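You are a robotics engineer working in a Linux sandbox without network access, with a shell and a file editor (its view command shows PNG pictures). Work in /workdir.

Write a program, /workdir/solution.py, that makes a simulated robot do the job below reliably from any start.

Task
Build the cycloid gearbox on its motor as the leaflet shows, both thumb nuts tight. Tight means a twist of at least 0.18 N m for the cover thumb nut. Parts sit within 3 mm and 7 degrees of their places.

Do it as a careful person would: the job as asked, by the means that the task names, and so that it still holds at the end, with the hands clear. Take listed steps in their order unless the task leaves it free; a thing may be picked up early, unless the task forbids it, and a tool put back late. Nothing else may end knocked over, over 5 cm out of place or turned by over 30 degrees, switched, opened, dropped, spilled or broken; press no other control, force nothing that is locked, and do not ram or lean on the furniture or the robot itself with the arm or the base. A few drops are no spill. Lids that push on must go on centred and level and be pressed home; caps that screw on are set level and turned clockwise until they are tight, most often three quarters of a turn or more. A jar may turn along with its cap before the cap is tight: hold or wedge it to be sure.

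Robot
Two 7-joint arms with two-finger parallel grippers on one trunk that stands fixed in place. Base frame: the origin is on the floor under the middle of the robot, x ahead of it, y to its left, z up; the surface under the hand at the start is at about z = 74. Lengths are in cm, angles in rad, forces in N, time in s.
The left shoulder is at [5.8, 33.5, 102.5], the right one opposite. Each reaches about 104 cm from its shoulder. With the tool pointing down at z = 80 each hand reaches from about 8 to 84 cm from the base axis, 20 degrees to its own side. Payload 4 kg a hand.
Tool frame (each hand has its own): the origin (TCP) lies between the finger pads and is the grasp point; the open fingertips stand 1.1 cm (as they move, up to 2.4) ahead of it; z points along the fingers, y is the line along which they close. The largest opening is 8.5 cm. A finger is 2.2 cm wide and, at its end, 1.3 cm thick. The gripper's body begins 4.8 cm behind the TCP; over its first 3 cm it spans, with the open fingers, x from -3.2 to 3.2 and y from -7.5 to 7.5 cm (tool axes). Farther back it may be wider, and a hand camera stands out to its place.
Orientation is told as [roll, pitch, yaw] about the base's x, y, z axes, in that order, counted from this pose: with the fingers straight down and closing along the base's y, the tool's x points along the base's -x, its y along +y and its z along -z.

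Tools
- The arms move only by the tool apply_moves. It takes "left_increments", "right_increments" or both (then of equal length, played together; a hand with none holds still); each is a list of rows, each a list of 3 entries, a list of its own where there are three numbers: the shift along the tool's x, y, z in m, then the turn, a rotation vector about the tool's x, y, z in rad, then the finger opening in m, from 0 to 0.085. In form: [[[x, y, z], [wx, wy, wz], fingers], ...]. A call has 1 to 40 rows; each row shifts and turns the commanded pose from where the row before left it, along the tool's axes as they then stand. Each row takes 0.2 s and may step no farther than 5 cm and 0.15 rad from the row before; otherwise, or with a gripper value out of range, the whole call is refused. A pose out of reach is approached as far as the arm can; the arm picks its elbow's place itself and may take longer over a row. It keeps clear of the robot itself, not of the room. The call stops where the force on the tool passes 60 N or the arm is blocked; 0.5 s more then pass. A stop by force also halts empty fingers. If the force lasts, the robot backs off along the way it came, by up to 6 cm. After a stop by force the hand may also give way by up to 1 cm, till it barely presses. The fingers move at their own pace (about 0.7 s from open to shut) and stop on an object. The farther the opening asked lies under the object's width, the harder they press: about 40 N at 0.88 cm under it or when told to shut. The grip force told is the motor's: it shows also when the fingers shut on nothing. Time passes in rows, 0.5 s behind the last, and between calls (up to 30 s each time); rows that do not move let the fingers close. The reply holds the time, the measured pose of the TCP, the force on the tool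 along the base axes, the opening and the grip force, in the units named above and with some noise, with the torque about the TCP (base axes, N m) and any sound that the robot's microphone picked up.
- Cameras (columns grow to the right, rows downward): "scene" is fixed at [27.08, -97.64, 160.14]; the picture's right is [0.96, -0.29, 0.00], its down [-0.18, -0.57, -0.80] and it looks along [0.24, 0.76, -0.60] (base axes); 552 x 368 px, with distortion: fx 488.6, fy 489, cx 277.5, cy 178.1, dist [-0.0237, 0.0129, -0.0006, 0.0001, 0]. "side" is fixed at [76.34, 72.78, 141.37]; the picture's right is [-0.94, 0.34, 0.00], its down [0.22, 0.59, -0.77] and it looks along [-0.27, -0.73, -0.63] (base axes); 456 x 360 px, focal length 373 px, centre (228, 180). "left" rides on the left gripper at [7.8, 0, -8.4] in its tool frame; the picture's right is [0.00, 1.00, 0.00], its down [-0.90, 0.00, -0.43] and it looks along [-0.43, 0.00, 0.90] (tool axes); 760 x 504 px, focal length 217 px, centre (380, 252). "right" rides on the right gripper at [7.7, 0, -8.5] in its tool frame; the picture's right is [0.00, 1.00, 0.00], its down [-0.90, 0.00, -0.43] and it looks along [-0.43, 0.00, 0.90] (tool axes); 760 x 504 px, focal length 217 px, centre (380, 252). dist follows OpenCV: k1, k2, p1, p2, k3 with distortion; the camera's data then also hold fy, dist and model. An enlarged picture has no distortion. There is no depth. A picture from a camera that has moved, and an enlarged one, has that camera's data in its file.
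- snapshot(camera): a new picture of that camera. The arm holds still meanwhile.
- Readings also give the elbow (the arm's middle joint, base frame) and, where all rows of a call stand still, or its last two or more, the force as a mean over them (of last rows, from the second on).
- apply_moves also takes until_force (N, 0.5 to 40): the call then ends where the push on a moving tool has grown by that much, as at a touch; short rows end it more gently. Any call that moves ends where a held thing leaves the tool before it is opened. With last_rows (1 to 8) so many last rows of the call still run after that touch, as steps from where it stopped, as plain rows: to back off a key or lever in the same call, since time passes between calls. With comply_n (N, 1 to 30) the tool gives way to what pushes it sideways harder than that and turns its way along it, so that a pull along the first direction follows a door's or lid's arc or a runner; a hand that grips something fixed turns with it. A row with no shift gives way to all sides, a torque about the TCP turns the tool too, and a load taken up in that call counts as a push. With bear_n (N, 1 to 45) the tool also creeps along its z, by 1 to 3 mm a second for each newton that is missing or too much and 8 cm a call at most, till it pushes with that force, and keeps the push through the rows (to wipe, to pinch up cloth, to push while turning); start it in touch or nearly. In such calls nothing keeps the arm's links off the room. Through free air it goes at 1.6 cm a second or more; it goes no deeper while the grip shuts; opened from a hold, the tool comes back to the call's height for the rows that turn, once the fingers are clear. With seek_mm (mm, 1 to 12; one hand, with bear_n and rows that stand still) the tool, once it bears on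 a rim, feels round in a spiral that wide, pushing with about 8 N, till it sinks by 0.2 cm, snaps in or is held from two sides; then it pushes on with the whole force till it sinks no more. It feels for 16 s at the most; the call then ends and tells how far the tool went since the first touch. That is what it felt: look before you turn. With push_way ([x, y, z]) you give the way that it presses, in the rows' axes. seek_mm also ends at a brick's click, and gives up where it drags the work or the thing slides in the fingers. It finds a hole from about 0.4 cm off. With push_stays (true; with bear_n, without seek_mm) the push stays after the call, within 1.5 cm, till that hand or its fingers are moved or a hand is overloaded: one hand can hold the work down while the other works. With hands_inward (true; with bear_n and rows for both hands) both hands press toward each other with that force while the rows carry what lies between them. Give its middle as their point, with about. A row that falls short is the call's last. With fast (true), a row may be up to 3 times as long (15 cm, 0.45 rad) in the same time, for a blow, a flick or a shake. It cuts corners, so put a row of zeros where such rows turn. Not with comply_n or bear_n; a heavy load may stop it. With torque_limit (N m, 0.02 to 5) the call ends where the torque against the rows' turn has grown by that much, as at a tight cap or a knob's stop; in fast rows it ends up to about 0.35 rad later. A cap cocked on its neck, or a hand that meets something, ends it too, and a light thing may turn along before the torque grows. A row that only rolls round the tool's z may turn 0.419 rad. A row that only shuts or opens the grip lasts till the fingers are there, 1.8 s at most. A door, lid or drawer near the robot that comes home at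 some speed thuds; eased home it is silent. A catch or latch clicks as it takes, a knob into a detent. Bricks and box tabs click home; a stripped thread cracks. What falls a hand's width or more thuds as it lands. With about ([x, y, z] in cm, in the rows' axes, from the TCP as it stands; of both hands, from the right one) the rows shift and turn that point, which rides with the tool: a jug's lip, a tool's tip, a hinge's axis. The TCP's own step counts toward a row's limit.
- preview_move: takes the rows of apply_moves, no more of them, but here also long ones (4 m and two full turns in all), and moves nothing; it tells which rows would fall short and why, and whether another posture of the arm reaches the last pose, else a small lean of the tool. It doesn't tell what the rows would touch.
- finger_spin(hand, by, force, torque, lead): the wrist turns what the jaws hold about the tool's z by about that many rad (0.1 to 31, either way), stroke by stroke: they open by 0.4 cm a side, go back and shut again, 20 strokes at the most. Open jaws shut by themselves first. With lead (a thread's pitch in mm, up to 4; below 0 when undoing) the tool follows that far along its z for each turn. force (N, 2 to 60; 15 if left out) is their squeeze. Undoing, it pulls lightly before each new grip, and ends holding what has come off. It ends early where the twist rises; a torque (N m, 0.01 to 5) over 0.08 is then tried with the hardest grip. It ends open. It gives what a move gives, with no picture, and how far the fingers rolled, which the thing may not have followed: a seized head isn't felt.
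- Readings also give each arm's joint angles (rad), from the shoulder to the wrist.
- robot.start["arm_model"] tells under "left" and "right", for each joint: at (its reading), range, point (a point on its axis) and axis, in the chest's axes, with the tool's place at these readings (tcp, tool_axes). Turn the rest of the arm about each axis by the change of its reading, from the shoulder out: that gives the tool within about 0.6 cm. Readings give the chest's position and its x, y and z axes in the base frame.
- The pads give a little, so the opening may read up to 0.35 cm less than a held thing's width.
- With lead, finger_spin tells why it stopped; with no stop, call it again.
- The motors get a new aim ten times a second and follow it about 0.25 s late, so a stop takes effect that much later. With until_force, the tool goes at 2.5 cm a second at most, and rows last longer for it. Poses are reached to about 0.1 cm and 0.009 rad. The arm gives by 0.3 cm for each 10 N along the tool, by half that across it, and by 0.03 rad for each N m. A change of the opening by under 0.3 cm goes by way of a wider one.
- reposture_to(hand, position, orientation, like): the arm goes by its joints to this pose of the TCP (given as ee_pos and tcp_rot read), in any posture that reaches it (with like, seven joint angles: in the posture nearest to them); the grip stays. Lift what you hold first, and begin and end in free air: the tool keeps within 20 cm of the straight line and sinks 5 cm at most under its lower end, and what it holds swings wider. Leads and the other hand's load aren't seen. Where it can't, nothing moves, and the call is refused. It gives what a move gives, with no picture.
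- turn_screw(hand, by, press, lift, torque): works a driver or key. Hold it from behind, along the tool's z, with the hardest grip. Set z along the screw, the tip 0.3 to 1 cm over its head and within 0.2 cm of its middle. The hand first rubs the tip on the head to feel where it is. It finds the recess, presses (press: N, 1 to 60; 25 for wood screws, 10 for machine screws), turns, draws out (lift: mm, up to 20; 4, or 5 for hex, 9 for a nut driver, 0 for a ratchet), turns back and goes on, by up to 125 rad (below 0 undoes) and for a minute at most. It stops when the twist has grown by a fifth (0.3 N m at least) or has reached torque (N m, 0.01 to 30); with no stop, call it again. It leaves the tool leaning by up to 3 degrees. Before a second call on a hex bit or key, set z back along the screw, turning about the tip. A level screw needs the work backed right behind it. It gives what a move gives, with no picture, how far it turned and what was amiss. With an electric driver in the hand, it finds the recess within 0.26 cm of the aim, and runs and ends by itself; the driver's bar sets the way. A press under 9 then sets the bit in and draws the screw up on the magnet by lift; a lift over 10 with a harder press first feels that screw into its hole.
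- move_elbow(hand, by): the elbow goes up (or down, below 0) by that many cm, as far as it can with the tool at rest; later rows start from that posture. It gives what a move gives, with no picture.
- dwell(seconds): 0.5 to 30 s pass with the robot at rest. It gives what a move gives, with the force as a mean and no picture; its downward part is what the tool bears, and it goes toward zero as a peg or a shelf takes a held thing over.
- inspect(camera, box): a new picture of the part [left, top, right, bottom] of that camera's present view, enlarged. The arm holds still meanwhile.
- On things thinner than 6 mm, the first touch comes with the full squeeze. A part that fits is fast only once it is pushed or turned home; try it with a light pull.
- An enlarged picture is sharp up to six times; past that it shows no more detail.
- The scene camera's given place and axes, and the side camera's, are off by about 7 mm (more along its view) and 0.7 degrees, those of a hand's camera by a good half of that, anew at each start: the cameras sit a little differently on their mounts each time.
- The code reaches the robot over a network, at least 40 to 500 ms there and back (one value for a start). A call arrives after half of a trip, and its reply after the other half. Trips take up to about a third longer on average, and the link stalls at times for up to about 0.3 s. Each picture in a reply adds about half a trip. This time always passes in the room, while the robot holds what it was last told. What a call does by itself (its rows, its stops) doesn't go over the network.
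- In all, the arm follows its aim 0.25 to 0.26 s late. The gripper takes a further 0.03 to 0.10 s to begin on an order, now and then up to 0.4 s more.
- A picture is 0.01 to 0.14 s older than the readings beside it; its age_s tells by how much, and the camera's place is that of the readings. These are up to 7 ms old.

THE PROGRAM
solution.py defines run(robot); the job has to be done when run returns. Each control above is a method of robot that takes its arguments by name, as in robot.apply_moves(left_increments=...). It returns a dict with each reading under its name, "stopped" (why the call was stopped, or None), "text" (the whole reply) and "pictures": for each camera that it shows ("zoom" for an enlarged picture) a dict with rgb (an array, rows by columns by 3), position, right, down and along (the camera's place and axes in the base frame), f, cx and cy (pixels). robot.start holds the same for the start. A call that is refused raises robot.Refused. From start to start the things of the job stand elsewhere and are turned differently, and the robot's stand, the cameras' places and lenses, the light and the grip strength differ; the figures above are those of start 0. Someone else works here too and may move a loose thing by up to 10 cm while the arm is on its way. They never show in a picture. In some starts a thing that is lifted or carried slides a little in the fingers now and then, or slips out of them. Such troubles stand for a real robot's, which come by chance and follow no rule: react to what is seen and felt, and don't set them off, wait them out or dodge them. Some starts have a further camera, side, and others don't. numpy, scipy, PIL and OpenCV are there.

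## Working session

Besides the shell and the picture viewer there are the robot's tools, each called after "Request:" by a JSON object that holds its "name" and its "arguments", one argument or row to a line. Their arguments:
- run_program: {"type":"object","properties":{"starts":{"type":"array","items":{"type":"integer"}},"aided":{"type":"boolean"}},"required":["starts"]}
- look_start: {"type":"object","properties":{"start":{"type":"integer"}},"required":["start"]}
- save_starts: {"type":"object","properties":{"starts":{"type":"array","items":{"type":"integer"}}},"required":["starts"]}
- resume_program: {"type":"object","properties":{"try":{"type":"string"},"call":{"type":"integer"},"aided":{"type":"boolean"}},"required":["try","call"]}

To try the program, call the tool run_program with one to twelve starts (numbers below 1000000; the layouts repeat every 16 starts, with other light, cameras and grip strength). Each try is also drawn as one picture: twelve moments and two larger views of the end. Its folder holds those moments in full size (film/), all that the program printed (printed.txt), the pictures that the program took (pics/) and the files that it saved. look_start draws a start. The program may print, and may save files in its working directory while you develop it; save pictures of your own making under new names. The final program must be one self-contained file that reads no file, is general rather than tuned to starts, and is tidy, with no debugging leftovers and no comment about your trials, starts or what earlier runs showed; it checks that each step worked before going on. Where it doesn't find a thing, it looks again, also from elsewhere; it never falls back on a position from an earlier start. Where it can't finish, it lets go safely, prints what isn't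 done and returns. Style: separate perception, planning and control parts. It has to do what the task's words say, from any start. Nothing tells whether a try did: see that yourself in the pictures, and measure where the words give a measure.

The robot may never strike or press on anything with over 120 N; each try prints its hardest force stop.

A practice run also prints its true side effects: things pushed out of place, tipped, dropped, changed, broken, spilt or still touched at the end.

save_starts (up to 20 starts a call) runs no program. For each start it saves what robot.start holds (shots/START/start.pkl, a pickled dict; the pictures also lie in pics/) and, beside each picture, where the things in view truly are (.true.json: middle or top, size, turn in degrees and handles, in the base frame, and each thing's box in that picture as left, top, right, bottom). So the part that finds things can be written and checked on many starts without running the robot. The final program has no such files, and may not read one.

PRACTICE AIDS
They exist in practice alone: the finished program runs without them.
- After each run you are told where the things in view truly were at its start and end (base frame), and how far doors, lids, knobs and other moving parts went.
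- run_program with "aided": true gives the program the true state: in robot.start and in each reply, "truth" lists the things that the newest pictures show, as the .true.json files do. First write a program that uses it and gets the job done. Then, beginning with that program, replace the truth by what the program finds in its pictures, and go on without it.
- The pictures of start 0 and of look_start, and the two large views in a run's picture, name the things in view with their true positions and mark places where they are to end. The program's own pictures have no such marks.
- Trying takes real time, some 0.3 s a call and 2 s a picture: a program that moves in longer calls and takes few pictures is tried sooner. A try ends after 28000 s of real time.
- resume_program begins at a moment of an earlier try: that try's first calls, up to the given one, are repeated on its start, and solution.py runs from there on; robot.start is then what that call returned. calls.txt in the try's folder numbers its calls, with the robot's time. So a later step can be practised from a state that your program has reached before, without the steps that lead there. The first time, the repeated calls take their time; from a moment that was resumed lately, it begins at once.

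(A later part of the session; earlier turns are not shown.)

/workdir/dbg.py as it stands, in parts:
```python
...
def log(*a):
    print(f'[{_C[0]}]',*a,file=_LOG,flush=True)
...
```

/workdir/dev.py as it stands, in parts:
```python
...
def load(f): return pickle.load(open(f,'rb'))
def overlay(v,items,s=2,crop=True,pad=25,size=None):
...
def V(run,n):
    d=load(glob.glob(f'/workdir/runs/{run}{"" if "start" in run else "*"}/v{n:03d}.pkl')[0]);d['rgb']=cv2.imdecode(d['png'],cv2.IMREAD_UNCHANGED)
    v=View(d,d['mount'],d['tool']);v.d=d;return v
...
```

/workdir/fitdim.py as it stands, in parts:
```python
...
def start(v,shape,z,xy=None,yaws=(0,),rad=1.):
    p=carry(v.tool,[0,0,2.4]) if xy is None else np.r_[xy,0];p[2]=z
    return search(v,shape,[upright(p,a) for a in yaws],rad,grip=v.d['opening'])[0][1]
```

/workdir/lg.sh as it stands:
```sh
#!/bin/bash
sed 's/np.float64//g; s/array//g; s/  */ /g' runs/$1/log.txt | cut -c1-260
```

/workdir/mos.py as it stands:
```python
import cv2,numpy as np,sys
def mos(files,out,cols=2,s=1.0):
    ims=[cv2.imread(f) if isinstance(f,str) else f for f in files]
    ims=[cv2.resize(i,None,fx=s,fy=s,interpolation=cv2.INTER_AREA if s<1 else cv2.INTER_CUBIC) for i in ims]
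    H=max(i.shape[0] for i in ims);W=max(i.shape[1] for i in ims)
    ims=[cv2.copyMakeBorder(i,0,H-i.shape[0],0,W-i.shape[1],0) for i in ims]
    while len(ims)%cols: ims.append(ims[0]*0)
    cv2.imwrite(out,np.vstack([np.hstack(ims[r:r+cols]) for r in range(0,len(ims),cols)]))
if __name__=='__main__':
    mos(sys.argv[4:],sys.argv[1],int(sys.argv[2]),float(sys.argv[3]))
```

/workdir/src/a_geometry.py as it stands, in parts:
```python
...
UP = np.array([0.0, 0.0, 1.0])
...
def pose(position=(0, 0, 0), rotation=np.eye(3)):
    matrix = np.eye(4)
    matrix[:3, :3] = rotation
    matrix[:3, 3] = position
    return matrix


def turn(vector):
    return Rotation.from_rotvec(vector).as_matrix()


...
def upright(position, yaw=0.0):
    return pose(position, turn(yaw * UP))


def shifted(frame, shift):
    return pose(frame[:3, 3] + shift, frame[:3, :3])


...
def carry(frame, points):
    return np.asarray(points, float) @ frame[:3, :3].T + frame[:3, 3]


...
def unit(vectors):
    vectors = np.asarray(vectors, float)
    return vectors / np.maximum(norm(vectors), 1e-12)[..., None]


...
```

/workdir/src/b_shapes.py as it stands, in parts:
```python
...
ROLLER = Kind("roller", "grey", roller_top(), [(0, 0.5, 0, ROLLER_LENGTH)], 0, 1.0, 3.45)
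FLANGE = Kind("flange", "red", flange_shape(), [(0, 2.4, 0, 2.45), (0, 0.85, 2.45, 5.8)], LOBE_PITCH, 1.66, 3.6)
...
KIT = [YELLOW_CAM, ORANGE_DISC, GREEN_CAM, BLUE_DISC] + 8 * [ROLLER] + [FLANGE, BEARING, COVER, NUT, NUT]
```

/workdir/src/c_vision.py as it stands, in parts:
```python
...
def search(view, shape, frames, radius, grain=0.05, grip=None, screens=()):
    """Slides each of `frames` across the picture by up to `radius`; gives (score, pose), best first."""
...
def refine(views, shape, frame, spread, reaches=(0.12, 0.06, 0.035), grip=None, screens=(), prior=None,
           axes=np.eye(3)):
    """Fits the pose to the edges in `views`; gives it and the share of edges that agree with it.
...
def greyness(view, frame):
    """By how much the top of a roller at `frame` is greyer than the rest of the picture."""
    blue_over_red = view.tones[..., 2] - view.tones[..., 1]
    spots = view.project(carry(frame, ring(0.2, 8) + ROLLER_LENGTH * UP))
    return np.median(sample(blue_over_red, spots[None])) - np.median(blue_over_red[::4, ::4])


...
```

```bash
cd /workdir; for s in 4 5 10; do echo "-- $s"; ./lg.sh 027_start$s | grep -B4 -A3 'slipped' | grep -v 'truth\|plan' | cut -c1-330; done; ./lg.sh 027_start12 | head -40 | grep -v moved | cut -c1-200;  ./lg.sh 027_start3 | grep -B3 -A3 'not where' | cut -c1-200
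```

```text
-- 4
[65] moved [ 0.032 -0.02 0.066] 0.004
[69] grip 2.19 21.6 [0.6 1.2 0.2] [-0.028 -0.05 0.066]
[70] hold 25 0.72 [-0.057 -0.152 -0.001 -0. 0. -0. ] 2.19 middle -0.035 abs [-0.021 -0.128 2.789]
[70] theld [ 0.17 0.16 -0.17] tilt 0 0.0
[71] TROUBLE the yellow cam has slipped out of the fingers [56.87 7.36 80.56] 0.78
[72] all [('yellow', [56.8, 8.4, 74.6], 26.0, 0), ('orange', [51.5, -14.8, 74.5], -118.0, 0), ('green ', [69.9, -22.8, 74.6], -50.0, 0), ('blue l', [61.1, 18.8, 74.5], 134.0, 0), ('ball b', [54.8, -0.5, 74.5], 8.0, 0), ('gearbo', [79.2, -35.3, 74.9], 18.0, 0),
[73] STOP stopped in row 1 (right hand): the held thing left the tool; the commanded pose is now the measured one 0.78 [56.87 7.36 80.54]
[73] TROUBLE the right hand was stopped: stopped in row 1 (right hand): the held thing left the tool; the commanded pose is now the measured one [56.87 7.36 80.54] 0.78
--
[564] hold 97 0.68 [ 0.007 0.064 0. -0. -0. 0.003] 4.39 middle -0.035 abs [0.061 0.045 3.15 ]
[564] theld [ 0.13 -0.09 -0.07] tilt 0 0.0
[565] STOP stopped in row 6 (right hand): the held thing left the tool; the commanded pose is now the measured one 3.07 [ 72. -36.01 81.05]
[565] TROUBLE the cover has slipped out of the fingers [ 72. -36.01 81.05] 3.07
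[566] all [('ring r', [57.8, -14.9, 75.4], -170.0, 90), ('gearbo', [72.0, -35.9, 74.9], 14.0, 0), ('cover ', [74.0, 27.0, 74.7], -35.0, 0)]
[567] moved [-0.05 0.03 -0.02] 0.0
--
[579] SOUND 2.48]
chest axes: [[1.0, 0.0002, 0.0], [-0.0002, 1.0, -0.0003], [0.0, 0.0003, 1.0]]
heard: thud
stopped in row 12 (right hand): the held thing left the tool; the commanded pose is now the measured one
[579] TROUBLE the cover has slipped out of the fingers [ 66.7 -21.5 91.89] 3.04
[580] all [('ring r', [57.8, -14.9, 75.4], -170.0, 90), ('gearbo', [70.4, -31.3, 74.9], 20.0, 0), ('cover ', [74.0, 27.0, 74.7], -35.0, 0)]
[581] moved [ 0.08 -0.15 0.04] 0.008
-- 5
[547] hold 78 0.52 [ 0.1 -0.113 -0. -0. -0.005 0. ] 0.98 middle 0.08 abs [ 0.091 -0.16 5.882]
[547] theld [-0.38 0.23 0.5 ] tilt 2 0.3
[548] STOP stopped in row 6 (right hand): the held thing left the tool; the commanded pose is now the measured one 0.0 [52.4 -7.42 84.46]
[548] TROUBLE the roller has slipped out of the fingers [52.4 -7.42 84.46] 0.0
[549] all [('ring r', [52.2, -7.8, 76.3], -116.0, 0), ('ball b', [71.6, 22.4, 74.5], 19.0, 0), ('gearbo', [76.6, -8.9, 74.9], 67.0, 0), ('cover ', [73.5, 5.7, 74.7], -43.0, 0)]
[550] moved [-0.03 0.07 0. ] 0.0
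-- 10
[386] all [('ball b', [69.8, 14.6, 74.5], 39.0, 0), ('gearbo', [71.4, -24.8, 74.9], 92.0, 0), ('cover ', [62.0, 36.3, 74.7], 4.0, 0)]
[387] moved [0.111 0.071 0.02 ] 0.007
[388] STOP stopped in row 12 (right hand): the held thing left the tool; the commanded pose is now the measured one 0.0 [ 68.86 -10.61 82.03]
[388] TROUBLE the roller has slipped out of the fingers [ 68.86 -10.61 82.03] 0.0
[389] all [('ring r', [70.5, -7.8, 74.5], -53.0, 90), ('ball b', [69.8, 14.6, 74.5], 39.0, 0), ('gearbo', [71.4, -24.8, 74.9], 92.0, 0), ('cover ', [62.0, 36.3, 74.7], 4.0, 0)]
[390] moved [-0.01 0.09 -0.1 ] 0.003
[16] missing [] [ 62.681 -16.763 80.2 ]
[33] calib left 8 [ 0.24 0.452 -0.214 0.001 -0. 0.004] [ 63.416 -15.995 80.102] -1.5708951191957836 0.38755308050458703
[52] calib right 8 [-0.223 -0.217 -0.803 0.004 -0.005 -0.003] [ 63.339 -15.893 80.133] -1.571890048664052 0.5822266203547874
[52] == step 0 289
[52] plan right [63.925 -5.246 76.723] ((-1.5707963267948968), ([ 0., -0., 0.])) None
[54] examine 23 yellow cam 0.74 [64.263 -4.47 73.933] -42.4
[54] plan right [64.263 -4.47 76.656] ((-1.5707963267948968), ([ 0., -0., 0.])) None
[56] TROUBLE the fingers met something at the yellow cam [64.31 -4.41 77.1 ] 3.4
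[57] all [('yellow', [64.4, -4.5, 74.6], -44.0, 0), ('orange', [52.9, -18.1, 74.5], -127.0, 0), ('green ', [56.6, -0.1, 74.6], -33.0, 0), ('blue l', [64.9, 19.2, 74.5], -121.0, 0), ('ball b', [68.8, 2
[238] moved [-0.003 -0.021 0.032] 0.006
[239] truth [('yellow', [63.4, 3.8, 80.8], -90.0, 0), ('green ', [63.4, 4.2, 82.1], -92.0, 0)]
[239] examine 67 roller 0.00 [ 56.155 -24.573 74.549] -0.0
[239] TROUBLE the roller is not where it was [ 56.29 -24.56 84.43] 2.24
[240] truth [('yellow', [63.4, 3.8, 80.8], -90.0, 0), ('green ', [63.4, 4.2, 82.1], -92.0, 0)]
[240] all [('ball b', [75.8, -0.2, 74.5], 51.0, 0), ('gearbo', [77.6, -15.5, 74.9], 77.0, 0), ('cover ', [72.3, 28.3, 74.7], -19.0, 0)]
[241] moved [0.03 0. 0.01] 0.005
```

```bash
cd /workdir; cat show.py dev.py | head -70; ./lg.sh 027_start9 | grep -A4 'TROUBLE' | grep 'TROUBLE\|all\|examine' | cut -c1-250 | head -30; python3 - <<'E'
import pickle,glob
for f in sorted(glob.glob('runs/027_start9/v*.pkl')):
    d=pickle.load(open(f,'rb'))
    if 'look_for' in d['who'] or 'recover' in d['who']: print(f[-7:-4],d['who'][0][:4],d['tool'][:3,3].round(0),end='; ')
E
```

```text
from dev import *
r=sys.argv[1];ns=[int(x) for x in sys.argv[2:]]
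ims=[]
for n in ns:
    im=V(r,n).rgb[:,:,::-1].copy();cv2.putText(im,str(n),(5,30),0,1,(0,0,255),2);ims.append(im)
mos(ims,'v/a.png',3 if len(ims)>4 else 2,.7 if len(ims)>4 else .9)
import glob,pickle,json,sys
exec(''.join(open(f).read() for f in sorted(glob.glob('/workdir/src/[a-h]_*.py'))))
from mos import mos
np.set_printoptions(suppress=True,precision=3,linewidth=160)
def load(f): return pickle.load(open(f,'rb'))
def overlay(v,items,s=2,crop=True,pad=25,size=None):
    im=cv2.resize(v.rgb[:,:,::-1],None,fx=s,fy=s,interpolation=cv2.INTER_CUBIC);al=[]
    for it in items:
        o=Outline(v,*it);al.append(o.pixels)
        for u in o.pixels: cv2.circle(im,(int(round((u[0]+.5)*s-.5)),int(round((u[1]+.5)*s-.5))),1,(255,0,255),-1)
    al=np.vstack(al)
    if crop and len(al):
        a=np.maximum((al.min(0)-pad)*s,0).astype(int);b=((al.max(0)+pad)*s).astype(int);im=im[a[1]:b[1],a[0]:b[0]]
    if size: k=size/max(im.shape[:2]);im=cv2.resize(im,None,fx=k,fy=k,interpolation=cv2.INTER_AREA)
    return im
def V(run,n):
    d=load(glob.glob(f'/workdir/runs/{run}{"" if "start" in run else "*"}/v{n:03d}.pkl')[0]);d['rgb']=cv2.imdecode(d['png'],cv2.IMREAD_UNCHANGED)
    v=View(d,d['mount'],d['tool']);v.d=d;return v
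def truth(start):
    T={}
    for f in glob.glob(f'/workdir/shots/{start%16}/pics/*.true.json'):
        for t in json.load(open(f))['things']: T[(t['name'],tuple(t['centre']))]=t
    return list(T.values())
[217] TROUBLE the roller does not go in [ 66.64 -10.82 88.08] 0.99
[218] all [('orange', [63.3, -11.3, 81.0], 64.0, 4), ('blue l', [63.6, -10.8, 82.4], 13.0, 13), ('ring r', [66.5, -10.8, 84.6], 25.0, 9), ('ball b', [83.3, 19.6, 74.5], 81.0, 0), ('gearbo', [82.2, -35.1, 74.9], -96.0, 0), ('cover ', [83.8, -10.5, 74.
[229] TROUBLE the roller is not where it was [ 67.49 -21.06 84.42] 2.24
[230] all [('ring r', [68.6, -24.8, 74.5], -66.0, 90), ('ball b', [83.3, 19.6, 74.5], 81.0, 0), ('gearbo', [82.2, -35.1, 74.9], -96.0, 0), ('cover ', [83.8, -10.5, 74.7], -172.0, 0)]
[247] TROUBLE the roller is nowhere to be seen [ 70.05 34.65 105.95] 8.48
[248] all [('ring r', [68.6, -24.8, 74.5], -66.0, 90), ('ball b', [83.3, 19.6, 74.5], 81.0, 0), ('gearbo', [82.2, -35.1, 74.9], -96.0, 0), ('cover ', [83.8, -10.5, 74.7], -172.0, 0)]
[366] TROUBLE the roller does not go in [63.2 -7.38 87.91] 1.01
[367] all [('orange', [63.3, -11.3, 81.0], 61.0, 5), ('green ', [63.4, -10.8, 82.1], -90.0, 4), ('blue l', [63.5, -10.7, 82.4], 22.0, 14), ('ring r', [68.6, -24.8, 74.5], -66.0, 90), ('ring r', [63.4, -7.9, 84.6], -99.0, 5), ('ball b', [83.3, 19.6, 7
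[423] TROUBLE the roller does not go in [63.08 -7.74 86.58] 0.99
[424] all [('ring r', [68.6, -24.8, 74.5], -66.0, 90), ('ring r', [62.6, -7.9, 82.5], -13.0, 5), ('ball b', [83.3, 19.6, 74.5], 81.0, 0), ('gearbo', [82.2, -35.1, 74.9], -96.0, 0), ('cover ', [83.8, -10.5, 74.7], -172.0, 0)]
[480] TROUBLE the roller does not go in [63.09 -7.5 86.48] 1.02
[481] all [('ring r', [68.6, -24.8, 74.5], -66.0, 90), ('ring r', [62.4, -7.8, 82.5], -14.0, 11), ('ball b', [83.3, 19.6, 74.5], 81.0, 0), ('gearbo', [82.2, -35.1, 74.9], -96.0, 0), ('cover ', [83.8, -10.5, 74.7], -172.0, 0)]
[488] TROUBLE the roller is not where it was [61.59 2.92 84.4 ] 2.26
[489] all [('ring r', [68.6, -24.8, 74.5], -66.0, 90), ('ring r', [62.8, 3.8, 74.5], -42.0, 90), ('ball b', [83.3, 19.6, 74.5], 81.0, 0), ('gearbo', [82.2, -35.1, 74.9], -96.0, 0), ('cover ', [83.8, -10.5, 74.7], -172.0, 0)]
[506] TROUBLE the roller is nowhere to be seen [ 70.22 -34.85 106.04] 8.47
[507] all [('ring r', [68.6, -24.8, 74.5], -66.0, 90), ('ring r', [62.8, 3.8, 74.5], -42.0, 90), ('ball b', [83.3, 19.6, 74.5], 81.0, 0), ('gearbo', [82.2, -35.1, 74.9], -96.0, 0), ('cover ', [83.8, -10.5, 74.7], -172.0, 0)]
[559] TROUBLE the roller does not go in [63.32 -7.48 85.5 ] 0.98
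[560] all [('ring r', [68.6, -24.8, 74.5], -66.0, 90), ('ring r', [62.8, 3.8, 74.5], -42.0, 90), ('ball b', [83.3, 19.6, 74.5], 81.0, 0), ('gearbo', [82.2, -35.1, 74.9], -96.0, 0), ('cover ', [83.8, -10.5, 74.7], -172.0, 0)]
[567] TROUBLE the roller is not where it was [61.4 2.84 85.19] 2.3
[568] all [('ring r', [59.4, 4.5, 74.5], 48.0, 90), ('ring r', [68.6, -24.8, 74.5], -66.0, 90), ('ring r', [62.8, 3.8, 74.5], -42.0, 90), ('ball b', [83.3, 19.6, 74.5], 81.0, 0), ('gearbo', [82.2, -35.1, 74.9], -96.0, 0), ('cover ', [83.8, -10.5, 74.
[586] TROUBLE the roller is nowhere to be seen [ 70.23 -34.71 105.6 ] 8.52
[587] all [('ring r', [59.4, 4.5, 74.5], 48.0, 90), ('ring r', [68.6, -24.8, 74.5], -66.0, 90), ('ring r', [62.8, 3.8, 74.5], -42.0, 90), ('ball b', [83.3, 19.6, 74.5], 81.0, 0), ('gearbo', [82.2, -35.1, 74.9], -96.0, 0), ('cover ', [83.8, -10.5, 74.
[638] TROUBLE the roller does not go in [63.34 -7.55 87.99] 0.96
[639] all [('orange', [63.3, -11.3, 81.0], 60.0, 4), ('green ', [63.4, -10.8, 82.1], -90.0, 4), ('blue l', [63.5, -10.7, 82.4], 24.0, 14), ('ring r', [59.4, 4.5, 74.5], 48.0, 90), ('ring r', [68.6, -24.8, 74.5], -66.0, 90), ('ring r', [62.8, 3.8, 74.
044 reco [ 67. -11.  88.]; 048 reco [ 67. -21.  84.]; 049 wide [ 63. -23. 107.]; 050 wide [ 53. -35. 107.]; 051 wide [ 70. -34. 106.]; 052 wide [ 54.  -3. 107.]; 053 wide [ 68.  -6. 105.]; 054 wide [ 53.  35. 107.]; 055 wide [ 70.  35. 106.]; 056 reco [ 70.  35. 106.]; 072 reco [63. -7. 88.]; 076 reco [63. -7. 87.]; 080 reco [63. -7. 87.]; 082 reco [61.  3. 84.]; 083 wide [ 58.  -0. 107.]; 084 wide [ 54.  -3. 107.]; 085 wide [ 68.  -5. 105.]; 086 wide [ 53.  35. 107.]; 087 wide [ 70.  35. 106.]; 088 wide [ 53. -34. 107.]; 089 wide [ 70. -35. 106.]; 090 reco [ 70. -35. 106.]; 094 reco [63. -7. 85.]; 096 reco [61.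  3. 85.]; 097 wide [ 58.  -0. 107.]; 098 wide [ 54.  -3. 107.]; 099 wide [ 69.  -6. 105.]; 100 wide [ 53.  35. 107.]; 101 wide [ 70.  35. 106.]; 102 wide [ 53. -34. 107.]; 103 wide [ 70. -34. 106.]; 104 reco [ 70. -34. 106.]; 108 reco [63. -7. 88.]; 
```

```bash
cd /workdir; python3 show.py 027_start9 98 101 82 96
```

```text
(no output)
```

View /workdir/v/a.png

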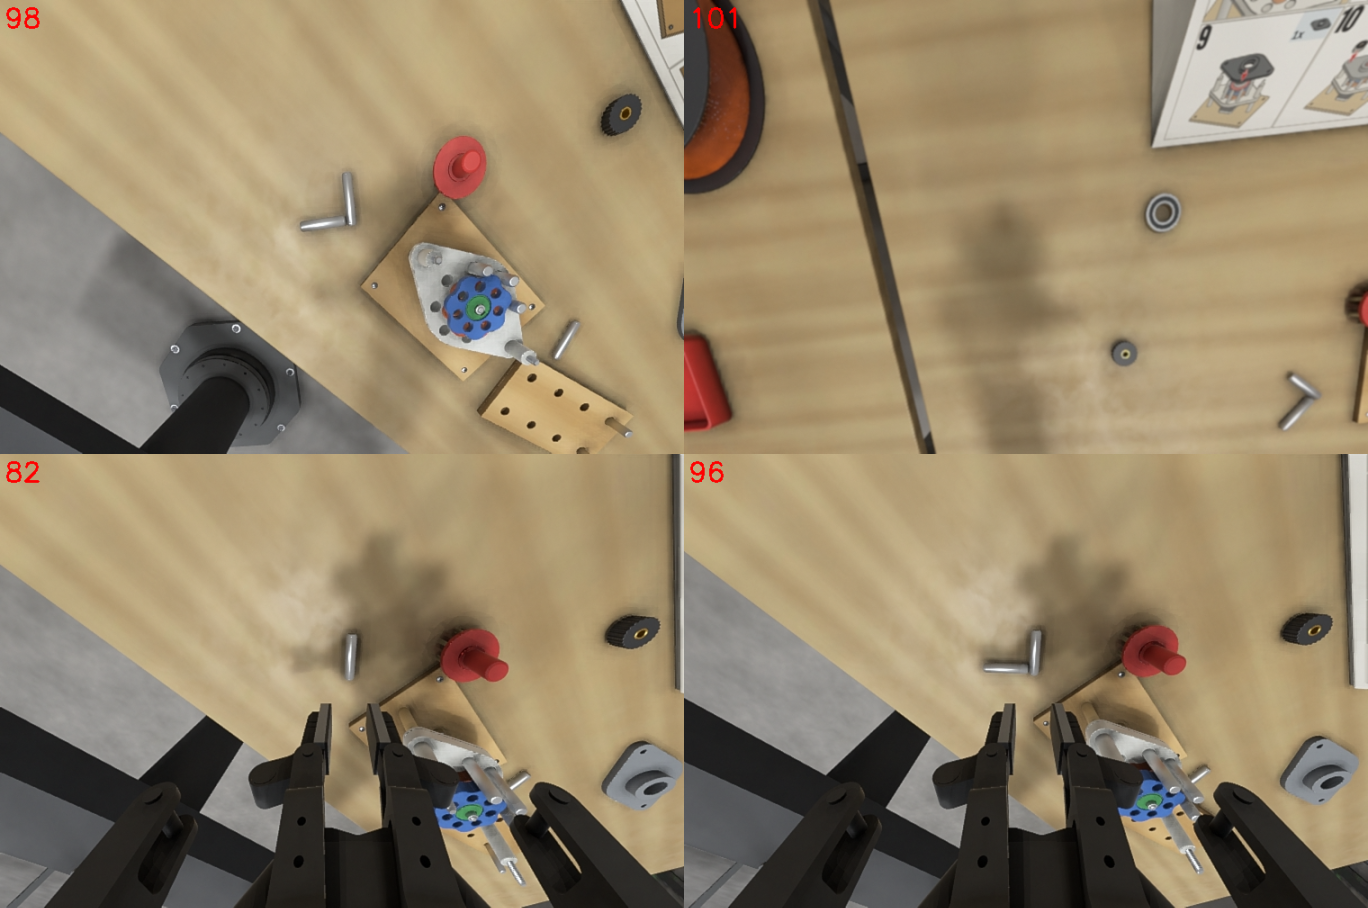

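```bash
cd /workdir; ./lg.sh 027_start3 | grep 'examine.*roller\|plan' | tail -26 | cut -c1-140; python3 - <<'E'
from dev import *
ims=[V('027_start12',23).rgb[:,:,::-1],V('027_start12',24).rgb[:,:,::-1]]
mos(ims,'v/a.png',2,.8)
E
```

```text
[141] plan left [ 55.644 -15.734 80.45 ] ((2.2689280275926285), ([ 0., -0., 0.])) None
[143] examine 44 roller 0.79 [ 56.028 -15.524 74.546] -0.0
[143] plan left [ 56.028 -15.524 80.396] ((2.2689280275926285), ([ 0., -0., 0.])) None
[170] plan right [ 60.769 -19.777 80.548] ((-2.2689280275926285), ([ 0.077, -0.064, 0. ])) None
[173] examine 48 roller 0.76 [ 61.143 -19.541 74.549] -0.0
[173] plan right [ 61.096 -19.597 80.496] ((-2.2689280275926285), ([ 0.077, -0.064, 0. ])) None
[186] plan right [ 55.774 -19.987 80.548] ((-2.2689280275926285), ([ 0.077, -0.064, 0. ])) None
[188] examine 52 roller 0.78 [ 56.13 -19.767 74.549] -0.0
[188] plan right [ 56.082 -19.824 80.496] ((-2.2689280275926285), ([ 0.077, -0.064, 0. ])) None
[203] plan right [ 60.993 -23.916 80.45 ] ((-2.2689280275926285), ([ 0., -0., 0.])) None
[205] examine 56 roller 0.78 [ 61.319 -23.724 74.549] 0.0
[205] plan right [ 61.319 -23.724 80.398] ((-2.2689280275926285), ([ 0., -0., 0.])) None
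[217] plan right [ 55.998 -24.127 80.45 ] ((-2.2689280275926285), ([ 0., -0., 0.])) None
[219] examine 60 roller 0.78 [ 56.343 -23.977 74.549] 0.0
[219] plan right [ 56.343 -23.977 80.398] ((-2.2689280275926285), ([ 0., -0., 0.])) None
[231] plan right [ 61.17 -28.113 80.45 ] ((-2.967059728390361), ([ 0., -0., 0.])) None
[233] examine 64 roller 0.79 [ 59.571 -26.669 74.549] 0.0
[233] plan right [ 59.571 -26.669 80.398] ((-2.967059728390361), ([ 0., -0., 0.])) None
[235] examine 65 roller 0.81 [ 58.096 -25.258 74.549] 0.0
[235] plan right [ 58.096 -25.258 80.398] ((-2.617993877991494), ([ 0., -0., 0.])) None
[237] examine 66 roller 0.51 [ 56.293 -24.539 74.549] 0.0
[237] plan right [ 56.293 -24.539 80.398] ((-2.2689280275926285), ([ 0., -0., 0.])) None
[239] examine 67 roller 0.00 [ 56.155 -24.573 74.549] -0.0
[258] plan right [ 56.174 -28.323 80.45 ] ((-2.967059728390361), ([ 0., -0., 0.])) None
[261] examine 77 roller 0.76 [ 56.587 -28.191 74.549] -0.0
[261] plan right [ 56.587 -28.191 80.398] ((-2.967059728390361), ([ 0., -0., 0.])) None
```

View /workdir/v/a.png

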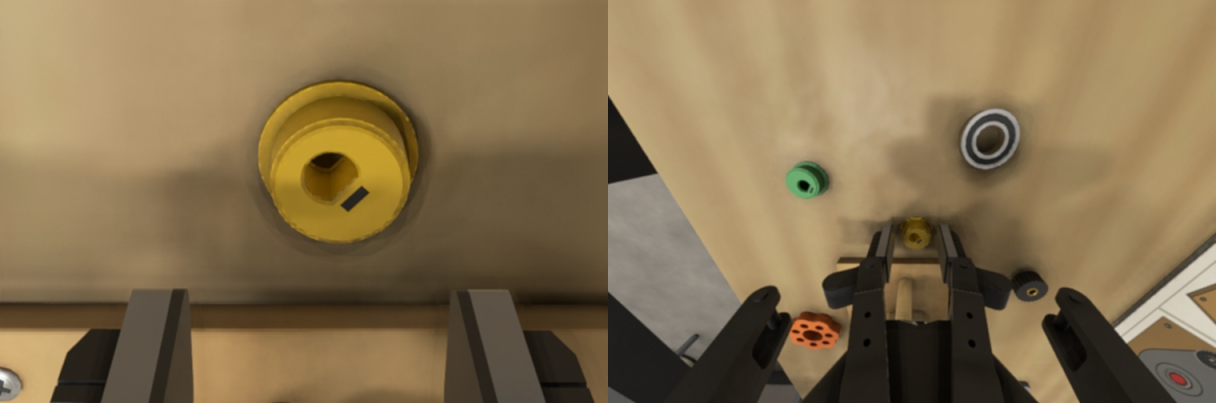

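```bash
cd /workdir; python3 - <<'E'
from dev import *
ims=[]
for n,p in ((64,(59.571,-26.669)),(65,(58.096,-25.258))):
    v=V('027_start3',n)
    ims.append(overlay(v,[(ROLLER.shape,upright((*p,74.549))),(ROLLER.shape,upright((61.53,-27.93,74.549)))],1,crop=False))
    print(greyness(v,upright((*p,74.549))),greyness(v,upright((61.53,-27.93,74.549))))
mos(ims,'v/a.png',2,.8)
E
```

```text
0.21835002 0.3627746
0.23338908 0.3941307
```

View /workdir/v/a.png

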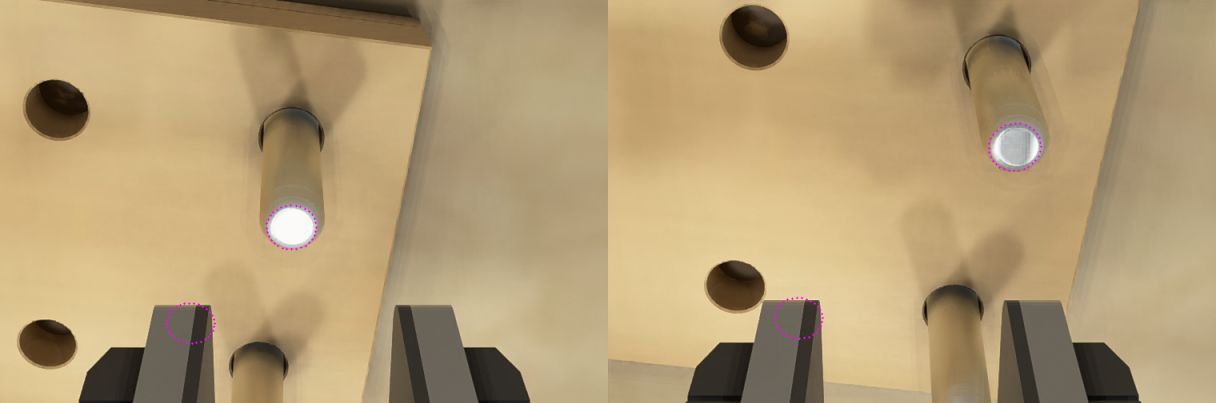

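```bash
cd /workdir; cat > an2.py <<'E'
import re,sys,glob,numpy as np
for f in sorted(sum([glob.glob(f'runs/{r}*/log.txt') for r in sys.argv[1:]],[]),key=lambda f:(f[5:8],int(re.search(r'start(\d+)',f)[1]))):
    y=g=None;taps=0;out=[];step=None
    for l in open(f):
        if 'truth' in l:
            m=re.search(r"'yellow', \[.*?\], (-?[\d.]+)",l);y=int(float(m[1]))+90 if m else y
            m=re.search(r"'green ', \[.*?\], (-?[\d.]+)",l);g=int(float(m[1]))+90 if m else g
        if ' tap ' in l: taps+=1
        if '== step' in l or 'DONE' in l or 'GAVE' in l:
            if step is not None: out.append(f'{taps}:{y}'+(f'/{g}' if g is not None else ''))
            step=1;taps=0
    print(f.split('/')[1][:3],f.split('/')[1][9:].ljust(3),' '.join(out[:15]))
E
python3 an2.py 026 027; ./lg.sh 027_start5 | grep -A8 'hold 42' | cut -c1-150 | grep -v truth; ./lg.sh 027_start13 | grep -A7 'hold 27' | cut -c1-150 | grep -v truth
```

```text
026 0   1:-1 2:-3 1:-3/0 8:-3/0 1:-3/1 5:-4/4 2:-4/4 10:-7/3 2:-7/0 9:-1/0 1:-1/2 2:0/2 1:0/2 5:0/2 8:0/2
026 1   1:1 5:-1 4:-1/0 8:-1/-1 1:-1/0 2:-1/0 4:-3/-1 3:-2/-1 15:0/0 4:0/-2 1:0/-4 1:0/-3 2:0/-3 1:0/-3 2:0/-3
027 2   5:1 8:2 6:2/0 15:2/0 1:2/1 1:2/1 1:1/1 41:2/-7 1:2/-4 1:2/-4 2:1/-5 0:1/-5
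027 3   1:1 3:1 1:1/0 1:1/0 1:0/0 15:0/-2 1:0/-1 2:0/-1 1:0/1 1:0/-2 1:0/-1 0:0/-1
027 4   24:-2 1:1 2:1/-2 3:1/0 1:1/-1 1:1/4 21:0/-1 1:-1/-1 58:1/-6 78:-1/-1 3:-1/-2 18:-2/-4 1:-2/-4 1:-2/-4 1:-2/-4
027 5   1:-2 1:-2 4:-2/0 45:-2/0 1:-2/0 1:-2/3 12:-1/4 240:-3/-2
027 6   1:1 7:1 1:1/1 4:1/2 3:-1/2 12:-3/7 1:-3/7 1:-3/7 2:-2/7 14:-2/8 120:3/6
027 7   1:-2 5:-1 1:-1/1 5:-1/1 6:-1/6 12:-1/6 1:-2/-2 1:-2/1 1:-2/-2 3:-2/-3 42:-2/-4 75:-2/-5 1:-2/-5 4:-2/-5 1:-2/-5
027 8   6:-1 5:-4 8:-4/-2 17:-4/-2 9:-4/-2 1:-4/-3 10:-8/-5 1:-8/-7 1:-8/-8 12:-5/-5 400:0/-8
027 9   10:-1 10:3 1:3/1 2:3/0 46:-2/0 5:-2/1 8:-10/-2 200:-13/0
027 10  1:2 3:2 6:2/-1 11:2/-2 1:2/1 10:2/0 9:2/0 320:0/-5
027 11  1:0 1:-1 1:-1/0 10:0/1 131:-1/-1 1:-1/-2 1:-1/-2 23:-6/-2 125:-6/-5 1:-7/-7 0:-7/-7
027 12  0:None
027 13  4:1 1:4 11:4/0 3:3/1 2:4/7 7:2/4 18:2/3 8:2/3 2:2/3 4:3/1 42:3/-4 0:3/-4
[179] hold 42 0.82 [ 0.011 -0.066 0. -0. -0. 0. ] 5.67 middle 0.075 abs [-0.078 -0.244 2.252]
[179] theld [-0.09 0.24 -0.1 ] tilt 0 0.0
[180] moved [-0.085 0.082 -0.195] 0.003
[181] moved [-0.115 0.037 -0.14 ] 0.002
[182] hold 43 0.54 [-0.67 0.052 -0.001 0. -0. -0.007] 5.67 middle 0.075 abs [-0.748 -0.192 2.251]
[182] theld [ 0.56 0.17 -0.74] tilt 0 0.1
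[183] moved [-0.032 0.008 -0.08 ] 0.003
[184] tap [0.006 0.067] [0.151 0.151 0.99 ] True [-0.9 -0.1 0.3] [ 0.002 0.001 -0.001]
[65] hold 27 0.72 [-0.056 0.027 0. -0. 0. 0.002] 2.17 middle 0.095 abs [-0.047 0.053 2.777]
[65] theld [ 0.03 -0.05 -0.11] tilt 0 0.0
[66] moved [-0.081 -0.012 -0.046] 0.006
[67] moved [-0.053 -0.089 -0. ] 0.005
[68] hold 28 0.74 [-0.224 0.008 -0. -0. 0. 0.003] 2.17 middle 0.095 abs [-0.271 0.062 2.777]
[68] theld [ 0.25 -0.02 -0.21] tilt 0 0.3
[69] moved [-0.014 0.106 0.03 ] 0.007
```

```bash
cd /workdir; cat > holds.py <<'E'
# in-hand pictures with the logged fit and truth
from dev import *
import re
K={k.name:k for k in KIT}
def holds(run):
    for f in sorted(glob.glob(f'runs/{run}*/log.txt')):
        L=open(f).read().split('\n');r=f.split('/')[1];n=0
        for i,l in enumerate(L):
            m=re.search(r'examine \d+ (\D+) [\d.]+ \[(.*?)\] (\S+)',l)
            if m: kind=K[m[1]];yaw=np.radians(float(m[3]))
            if '] grip' in l: n=0
            m=re.search(r'hold (\d+) ([\d.]+) \[(.*?)\].*abs \[(.*?)\]',l)
            if m:
                n+=1;t=re.search(r'theld \[(.*?)\] tilt (\d+) ([\d.]+)',L[i+1])
                vec=lambda s:np.array(s.split(),float)
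                v=V(r,int(m[1]))
                if n==1: R0=v.tool[:3,:3].T@turn(yaw*UP)
                d=vec(m[3]);R0=turn(d[3:])@R0
                yield dict(run=r,n=int(m[1]),k=n,kind=kind,view=v,frame=v.tool@pose(vec(m[4]),R0),d=d,score=float(m[2]),t=vec(t[1]) if t else np.full(3,np.nan),tilt=int(t[2]) if t else -1)
E
cat > t30.py <<'E'
from holds import *
res=collections.defaultdict(list)
for h in holds('027'):
    kind,v,fr=h['kind'],h['view'],h['frame']
    if kind is ROLLER or h['k']<2: continue
    g=v.d['opening'];piv=carry(fr,kind.shape.middle);ray=unit(piv-v.eye);ray/=-ray[2]
    ds=np.arange(-1,1.01,.05)
    sc=[search(v,kind.shape,[shifted(fr,d*ray)],.12,grain=.02,grip=g)[0] for d in ds]
    k=np.argmax([s[0] for s in sc])
    f2,a=refine([v],kind.shape,sc[k][1],(.3,.3,1,0,0,.1*(kind.period>0 and kind is not FLANGE)),(.06,.035),grip=g)
    res[kind.name].append((round(fr[2,3]-f2[2,3],2),h['t'][2]))
for k,r in res.items(): print(k,' '.join(f'{a:.2f}({b:.2f})' for a,b in r))
E
python3 t30.py
```

```text
yellow cam 0.13(-0.10) 0.15(-0.08) 0.16(-0.21) 0.14(-0.07) 0.10(-0.08) -0.49(-0.08) -0.19(-0.15) 0.15(-0.08) 0.02(-0.16) 0.07(-0.07) 0.91(-0.08)
orange disc 0.02(-0.13) 0.00(0.00) 0.01(-0.11) -0.01(-0.07) 0.01(-0.07) -0.00(-0.12) -0.02(-0.07) 0.28(-0.06) -0.03(-0.06) 0.00(-0.04) 0.03(-0.01)
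green cam 0.13(-0.15) -0.22(-0.06) 0.11(-0.11) 0.16(-0.09) 0.10(-0.05) 0.92(-0.07) -0.31(-0.21) 0.03(-0.08) 0.04(-0.07) 0.07(-0.04) 0.18(-0.13)
blue disc -0.04(-0.08) -0.01(-0.06) -0.01(-0.11) 0.04(-0.08) 0.02(-0.08) -0.01(-0.10) -0.63(-0.74) -0.01(-0.06) 0.12(-0.04) -0.02(-0.04) -0.01(-0.10) 0.03(-0.08)
flange -0.00(-0.06) 0.00(-0.13) 0.20(-0.10) 0.20(-0.10)
bearing 0.07(-0.12) 0.02(-0.11)
cover -0.01(-0.03) -0.01(-0.13)
thumb nut -0.39(nan) 0.23(-0.07) -0.05(-0.09) 0.10(nan)
```

```bash
cd /workdir; cat > an3.py <<'E'
import re,sys,glob,numpy as np
for f in sorted(sum([glob.glob(f'runs/{r}*/log.txt') for r in sys.argv[1:]],[])):
    y=g=0;y0=g0=0;taps=[];step=-1;print(f)
    for l in open(f):
        if 'truth' in l:
            m=re.search(r"'yellow', \[.*?\], (-?[\d.]+)",l);y=int(float(m[1]))+90 if m else y
            m=re.search(r"'green ', \[.*?\], (-?[\d.]+)",l);g=int(float(m[1]))+90 if m else g
        m=re.search(r'  tap \[.*?\] \[(.*?)\]',l)
        if m: taps.append(np.array(m[1].split(),float))
        m=re.search(r'fitted \d+ roller \S+ \[(.*?)\]',l)
        if m:
            p=np.array(m[1].split(),float);o=np.array([p[1],-p[0]]);o/=np.hypot(*o)
            print(f'  dy {y-y0:+d} dg {g-g0:+d} ',' '.join(f'{t[2]:.1f}({t[:2]@o*100:+.0f},{(o[0]*t[1]-o[1]*t[0])*100:+.0f})' for t in taps[:11]))
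        if '== step' in l: y0,g0=y,g;taps=[]
E
python3 an3.py 026; ./lg.sh 027_start4 | awk '/== step 1/{exit} 1' | grep 'tap\|hold\|theld' | cut -c1-75 | tail -28
```

```text
runs/026_start0/log.txt
  dy +0 dg +1  -0.0(+2,-7)
  dy -1 dg +3  1.0(-10,+2) 1.0(-19,-5) 1.0(-10,+3) 0.2(-5,-6) 0.0(-5,-5)
  dy +0 dg +0  0.8(+2,-3) 0.0(+2,-2)
  dy -3 dg -1  1.0(-8,+3) 1.0(-10,-3) 1.0(-12,+10) 1.0(-7,+4) 1.0(-10,+7) 0.8(+4,+2) 0.8(+5,+2) 1.0(-3,+20) 0.9(+3,+8) -0.0(+3,-1)
  dy +0 dg -3  3.0(-5,+2) 0.0(+1,+0)
  dy +6 dg +0  1.0(-12,-9) 1.0(-11,-23) 1.0(-13,-21) 1.0(-16,-11) 1.0(-16,-19) 1.0(-13,-18) 0.9(-7,-3) 0.4(+1,-6) 0.0(-0,-2)
  dy +0 dg +2  -0.1(+2,+1)
  dy +1 dg +0  3.0(-12,+17) 0.0(-13,+9)
runs/026_start1/log.txt
  dy +0 dg +1  -0.0(+1,-2)
  dy +0 dg +0  1.0(-0,-15) 0.0(+3,-5)
  dy -2 dg -1  0.8(-12,-15) 0.8(-12,-13) 1.0(-20,-26) 0.1(-5,-13)
  dy +1 dg +0  0.8(-8,+5) 1.0(-13,+17) 0.0(-4,+4)
  dy +2 dg +1  3.1(-14,+2) 2.0(-10,-7) 2.1(-16,-8) 2.0(-13,-19) 2.0(-10,-13) 2.1(-13,-6) 2.0(-11,-0) 2.0(-11,-6) 2.0(-4,-11) 2.0(-6,-5) 2.1(-18,-0)
  dy +0 dg -2  3.1(-7,+2) 3.1(-3,+1) 3.1(-9,-7) 0.0(+6,+3)
  dy +0 dg -2  0.0(+8,-4)
  dy +0 dg +1  0.0(-1,+2)
[85] hold 30 0.71 [-0.03 -0.13 -0. 0. -0. 0.011] 2.18 middle -0.035 abs [-0
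[85] theld [ 0.15 0.13 -0.07] tilt 0 0.0
[88] hold 31 0.76 [-0.043 0.211 0. 0. -0. 0.009] 2.18 middle -0.035 abs [-0
[88] theld [ 0.2 -0.06 -0.08] tilt 0 0.2
[90] tap [0. 0.] [0.225 0.073 2.97 ] True [ 0.2 -0.9 -0.7] [-0.003 -0.005 0
[91] tap [0. 0.] [0.17 0.054 2.94 ] True [-0.5 -0.6 0.5] [-0.002 -0.004 0.0
[92] tap [0. 0.] [0.014 0.02 2.86 ] True [-2.4 0.3 1.4] [-0.003 -0.001 0.00
[93] tap [ 0.06 -0.01] [ 0.05 -0.006 2.91 ] True [-1.3 0.2 -0.1] [-0.002 -0
[94] tap [ 0.09 -0.01] [ 0.235 -0.032 2.95 ] True [-0.5 -0.6 0.6] [-0.001 -
[95] tap [ 0.1 -0.01] [ 0.19 -0.036 2.95 ] True [ 0.2 -0.2 0.5] [ 0.005 -0.
[96] tap [ 0.11 -0.02] [ 0.2 -0.066 2.95 ] True [-0.3 -0.1 0.7] [ 0.005 -0.
[97] tap [ 0.11 -0.02] [ 0.09 -0.006 2.93 ] True [0.4 0.3 0.4] [ 0.005 -0.0
[98] tap [ 0.11 -0.04] [ 0.1 -0.006 2.93 ] True [ 0.4 -0.7 1.1] [ 0.005 -0.
[99] tap [ 0.11 -0.06] [ 0.18 -0.056 2.93 ] True [ 0.4 -0.7 0.9] [ 0.005 -0
[100] tap [ 0.11 -0.06] [ 0.16 -0.036 2.93 ] True [ 0.7 -1.3 0.3] [ 0.005 -
[101] tap [ 0.1 -0.06] [ 0.12 -0.056 2.93 ] True [ 0.3 -0.3 0.6] [ 0.005 -0
[102] tap [ 0.08 -0.06] [ 0.11 -0.076 2.93 ] True [ 0.7 -0.7 1. ] [ 0.005 -
[103] tap [0.12 0.02] [0.09 0.034 2.92 ] True [ 0.6 -0.1 0.2] [ 0.005 -0.00
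[104] tap [ 0.07 -0.05] [0.045 0.005 2.87 ] True [-2.6 0.5 1.9] [ 0.006 -0.
[105] tap [ 0.07 -0.05] [ 0.07 -0.096 2.94 ] True [0.2 0. 0.9] [ 0.005 -0.0
[106] tap [0.13 0. ] [ 0.14 -0.036 2.94 ] True [-0.3 -0.5 1.4] [ 0.005 -0.0
[107] tap [ 0.07 -0.05] [ 0.12 -0.036 2.94 ] True [ 0.4 -0.3 1.6] [ 0.005 -
[108] tap [ 0.06 -0.05] [ 0.11 -0.016 2.94 ] True [-0.4 0. 0. ] [ 0.005 -0.
[109] tap [ 0.06 -0.05] [0.01 0.024 2.86 ] True [-0.7 -1.1 0.4] [ 0.005 -0.
[110] tap [ 0.04 -0.05] [ 0.076 -0.015 2.949] True [-0.2 0.1 3.4] [ 0.006 -
[111] tap [ 0.04 -0.05] [ 0.06 -0.026 2.95 ] True [-0.6 0. 0.5] [ 0.005 -0.
[112] tap [ 0.04 -0.05] [0.01 0.014 2.84 ] True [-0.3 1.2 0.6] [ 0.005 -0.0
[113] tap [-0.05 0.02] [-0.065 0.082 0.029] False [-2.1 -1.1 4. ] [ 0.005 -
```

```bash
cd /workdir; cat > an4.py <<'E'
import re,sys,glob,numpy as np
np.set_printoptions(precision=3,suppress=True,linewidth=150)
S=[]
vec=lambda s:np.array(s.split(),float)
for f in sorted(sum([glob.glob(f'runs/{r}*/log.txt') for r in sys.argv[1:]],[])):
    mv=[];cur=None
    for l in open(f):
        m=re.search(r'examine \d+ (\D+) \d',l)
        if m: kind=m[1]
        m=re.search(r'moved \[(.*?)\]',l)
        if m: mv.append(vec(m[1]));cur=None
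        m=re.search(r'  tap \[(.*?)\] \[(.*?)\] \w+ \[(.*?)\] \[(.*?)\]',l)
        if m:
            if cur is None: cur=dict(kind=kind,mv=mv[-2:],e=[],f=[],z=[],r=[]);S.append(cur)
            cur['e'].append(vec(m[2])[:2]-vec(m[1]));cur['f'].append(vec(m[3]));cur['z'].append(vec(m[2])[2]);cur['r'].append(vec(m[4]))
for name,sel in (('other',[s for s in S if s['kind']!='roller']),('roller',[s for s in S if s['kind']=='roller'])):
    print(name,len(sel))
    for k in (0,1,2,3,5,8):
        e=np.array([s['e'][k] for s in sel if len(s['e'])>k+1]);print(' tap',k,len(e),'mean',e.mean(0),'rms',np.sqrt((e**2).mean(0)))
    t=[s for s in sel if len(s['e'])>2]
    a=np.array([s['e'][0] for s in t]);b=np.array([s['e'][1] for s in t]);m1=np.array([s['mv'][-1][:2] for s in t]);m0=np.array([s['mv'][0][:2] for s in t])
    print(' e1 on e0',(a*b).sum()/(a*a).sum(),' e0 on last move',(a*m1).sum()/(m1*m1).sum(),'rms last move',np.sqrt((m1**2).mean(0)),'on far move',(a*m0).sum()/(m0*m0).sum(),np.sqrt((m0**2).mean(0)))
E
python3 an4.py 026 027
```

```text
other 65
 tap 0 39 mean [0.035 0.   ] rms [0.109 0.096]
 tap 1 34 mean [0.022 0.018] rms [0.088 0.084]
 tap 2 30 mean [0.017 0.024] rms [0.076 0.084]
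 tap 3 25 mean [0.025 0.003] rms [0.059 0.068]
 tap 5 15 mean [0.022 0.007] rms [0.055 0.046]
 tap 8 9 mean [0.012 0.006] rms [0.042 0.056]
 e1 on e0 0.5563197500279661  e0 on last move 0.9673593353173735 rms last move [0.088 0.076] on far move -0.5009045027596728 [0.118 0.116]
roller 125
 tap 0 92 mean [0.032 0.008] rms [0.11  0.118]
 tap 1 81 mean [0.028 0.005] rms [0.075 0.086]
 tap 2 77 mean [0.021 0.005] rms [0.079 0.072]
 tap 3 74 mean [0.013 0.001] rms [0.059 0.068]
 tap 5 69 mean [0.012 0.01 ] rms [0.056 0.056]
 tap 8 63 mean [0.004 0.006] rms [0.052 0.051]
 e1 on e0 0.4002462510764587  e0 on last move 0.8297039146071266 rms last move [0.061 0.077] on far move -0.5422862605399047 [0.108 0.125]
```

```bash
cd /workdir; cat >> an4.py <<'E'
t=[s for s in S if len(s['e'])>1 and np.abs(s['r'][0]).max()<.02]
for k in (0,1,2):
    u=[s for s in t if len(s['e'])>k+1]
    X=np.array([[s['mv'][0][i],s['mv'][1][i]]+[s['e'][j][i] for j in range(k)] for s in u for i in (0,1)]);y=np.array([s['e'][k][i] for s in u for i in (0,1)])
    c=np.linalg.lstsq(X,y,rcond=None)[0];print(k,len(y),c,y.std(),(y-X@c).std())
X=np.array([s['mv'][0] for s in S]).ravel();y=np.array([s['mv'][1] for s in S]).ravel();print('m1 on m0',X@y/(X@X),y.std())
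E
python3 an4.py 026 027 | tail -4; grep -A12 '^\[18[34]\]' runs/027_start5/replies.txt | cut -c1-200 | head -40
```

```text
0 262 [-0.351  0.622] 0.10922093715967485 0.08080095970443243
1 230 [-0.169  0.006  0.344] 0.08028537581028135 0.06232528321568584
2 214 [-0.035  0.004  0.141  0.485] 0.07553782892988782 0.054799684191998675
m1 on m0 -0.3012123660639959 0.07080384316863347
[183] apply_moves {'right_increments': 5}
clock: 390.6
left_ee_pos: [35.89, 42.28, 107.97]
left_tcp_rot: [-0.002, 0.0, 3.14]
left_contact_force: [-0.3, -0.9, -0.6]
left_mean force: [0.06, -0.1, -0.02]
left_wrist_torque: [0.05, 0.03, 0.0]
left_opening: 6.81
left_grip_force: 0.0
left_joint angles: [-0.319, 0.009, -0.016, 1.742, 0.002, 1.391, 0.304]
left_elbow: [6.02, 33.47, 144.86]
right_ee_pos: [63.9, -10.18, 85.17]
right_tcp_rot: [-0.004, 0.003, -2.253]
--
[184] apply_moves {'right_increments': 12, 'until_force': 3}
clock: 393.1
left_ee_pos: [35.89, 42.28, 107.97]
left_tcp_rot: [-0.002, 0.0, 3.14]
left_contact_force: [0.0, 0.1, -0.3]
left_wrist_torque: [0.01, -0.03, -0.01]
left_opening: 6.81
left_grip_force: 0.1
left_joint angles: [-0.319, 0.009, -0.016, 1.742, 0.002, 1.391, 0.304]
left_elbow: [6.02, 33.47, 144.86]
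right_ee_pos: [64.08, -10.11, 84.69]
right_tcp_rot: [-0.004, 0.003, -2.253]
right_contact_force: [-0.9, -0.1, 0.3]
```

```bash
cd /workdir; grep -A32 '^\[387\] finger' runs/026_start0/replies.txt | grep -v 'left_\|chest\|joint\|elbow' | cut -c1-250 | head -16; grep -A32 '^\[73\] ' runs/027_start4/replies.txt | grep -v 'left_\|chest\|joint\|elbow' | cut -c1-200 | head -12; grep -A32 '^\[71\] ' runs/027_start4/replies.txt | grep -v 'left_\|chest\|joint\|elbow' | cut -c1-200 | head -10; grep -h 'spin' runs/027_start[47]/log.txt | cut -c1-120; cat mos.py
```

```text
[387] finger_spin {'hand': 'right', 'by': 15.707963267948966, 'force': 15, 'torque': 0.3, 'lead': 1.0}
clock: 1041.2
right_ee_pos: [58.47, -12.36, 87.21]
right_tcp_rot: [-0.004, -0.018, 0.51]
right_contact_force: [-0.2, -1.4, 0.0]
right_mean force: [0.1, -0.13, -0.17]
right_wrist_torque: [0.02, -0.03, 0.01]
right_opening: 4.09
right_grip_force: 0.0
fingers rolled: 9.041
strokes: 5
stopped: the twist at the wrist rose to the torque asked for
[388] apply_moves {'right_increments': 6}
clock: 1043.2
[73] apply_moves {'right_increments': 6}
clock: 171.7
right_ee_pos: [56.87, 7.36, 80.54]
right_tcp_rot: [0.004, 0.003, -1.394]
right_contact_force: [0.0, 0.1, 0.1]
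right_wrist_torque: [0.01, 0.01, -0.01]
right_opening: 0.78
right_grip_force: 0.1
stopped in row 1 (right hand): the held thing left the tool; the commanded pose is now the measured one
[75] apply_moves {'right_increments': 6}
clock: 174.3
[71] apply_moves {'right_increments': 6}
clock: 170.2
right_ee_pos: [56.87, 7.36, 80.56]
right_tcp_rot: [0.004, 0.003, -1.394]
right_contact_force: [0.6, -0.4, 0.2]
right_mean force: [-0.05, -0.2, -0.07]
right_wrist_torque: [0.03, 0.03, 0.0]
right_opening: 0.78
right_grip_force: 0.0
[73] apply_moves {'right_increments': 6}
[636]   spin [0.124 0.071 0.38 ] None [':', '15.708', 'strokes:', '6']
[638]   spin [0.09  0.074 0.1  ] None [':', '15.708', 'strokes:', '6']
[640]   spin [ 0.07   0.065 -0.22 ] the twist at the wrist rose to the torque asked for [':', '7.121', 'strokes:', '5', 
[671]   spin [0.084 0.009 0.39 ] None [':', '15.708', 'strokes:', '6']
[673]   spin [0.128 0.038 0.26 ] None [':', '15.708', 'strokes:', '6']
[675]   spin [ 0.186  0.111 -0.03 ] the twist at the wrist rose to the torque asked for [':', '6.493', 'strokes:', '5', 
[575]   spin [-0.144  0.07   0.38 ] None [':', '15.708', 'strokes:', '6']
[577]   spin [-0.139  0.072  0.17 ] None [':', '15.708', 'strokes:', '6']
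[579]   spin [ 0.022  0.042 -0.009] the twist at the wrist rose to the torque asked for [':', '6.964', 'strokes:', '5', 
[608]   spin [-0.064  0.118  0.349] None [':', '15.533', 'strokes:', '6']
[610]   spin [0.035 0.152 0.069] None [':', '15.708', 'strokes:', '6']
[612]   spin [-0.115 -0.036 -0.089] the twist at the wrist rose to the torque asked for [':', '6.685', 'strokes:', '5', 
import cv2,numpy as np,sys
def mos(files,out,cols=2,s=1.0):
    ims=[cv2.imread(f) if isinstance(f,str) else f for f in files]
    ims=[cv2.resize(i,None,fx=s,fy=s,interpolation=cv2.INTER_AREA if s<1 else cv2.INTER_CUBIC) for i in ims]
    H=max(i.shape[0] for i in ims);W=max(i.shape[1] for i in ims)
    ims=[cv2.copyMakeBorder(i,0,H-i.shape[0],0,W-i.shape[1],0) for i in ims]
    while len(ims)%cols: ims.append(ims[0]*0)
    cv2.imwrite(out,np.vstack([np.hstack(ims[r:r+cols]) for r in range(0,len(ims),cols)]))
if __name__=='__main__':
    mos(sys.argv[4:],sys.argv[1],int(sys.argv[2]),float(sys.argv[3]))
```

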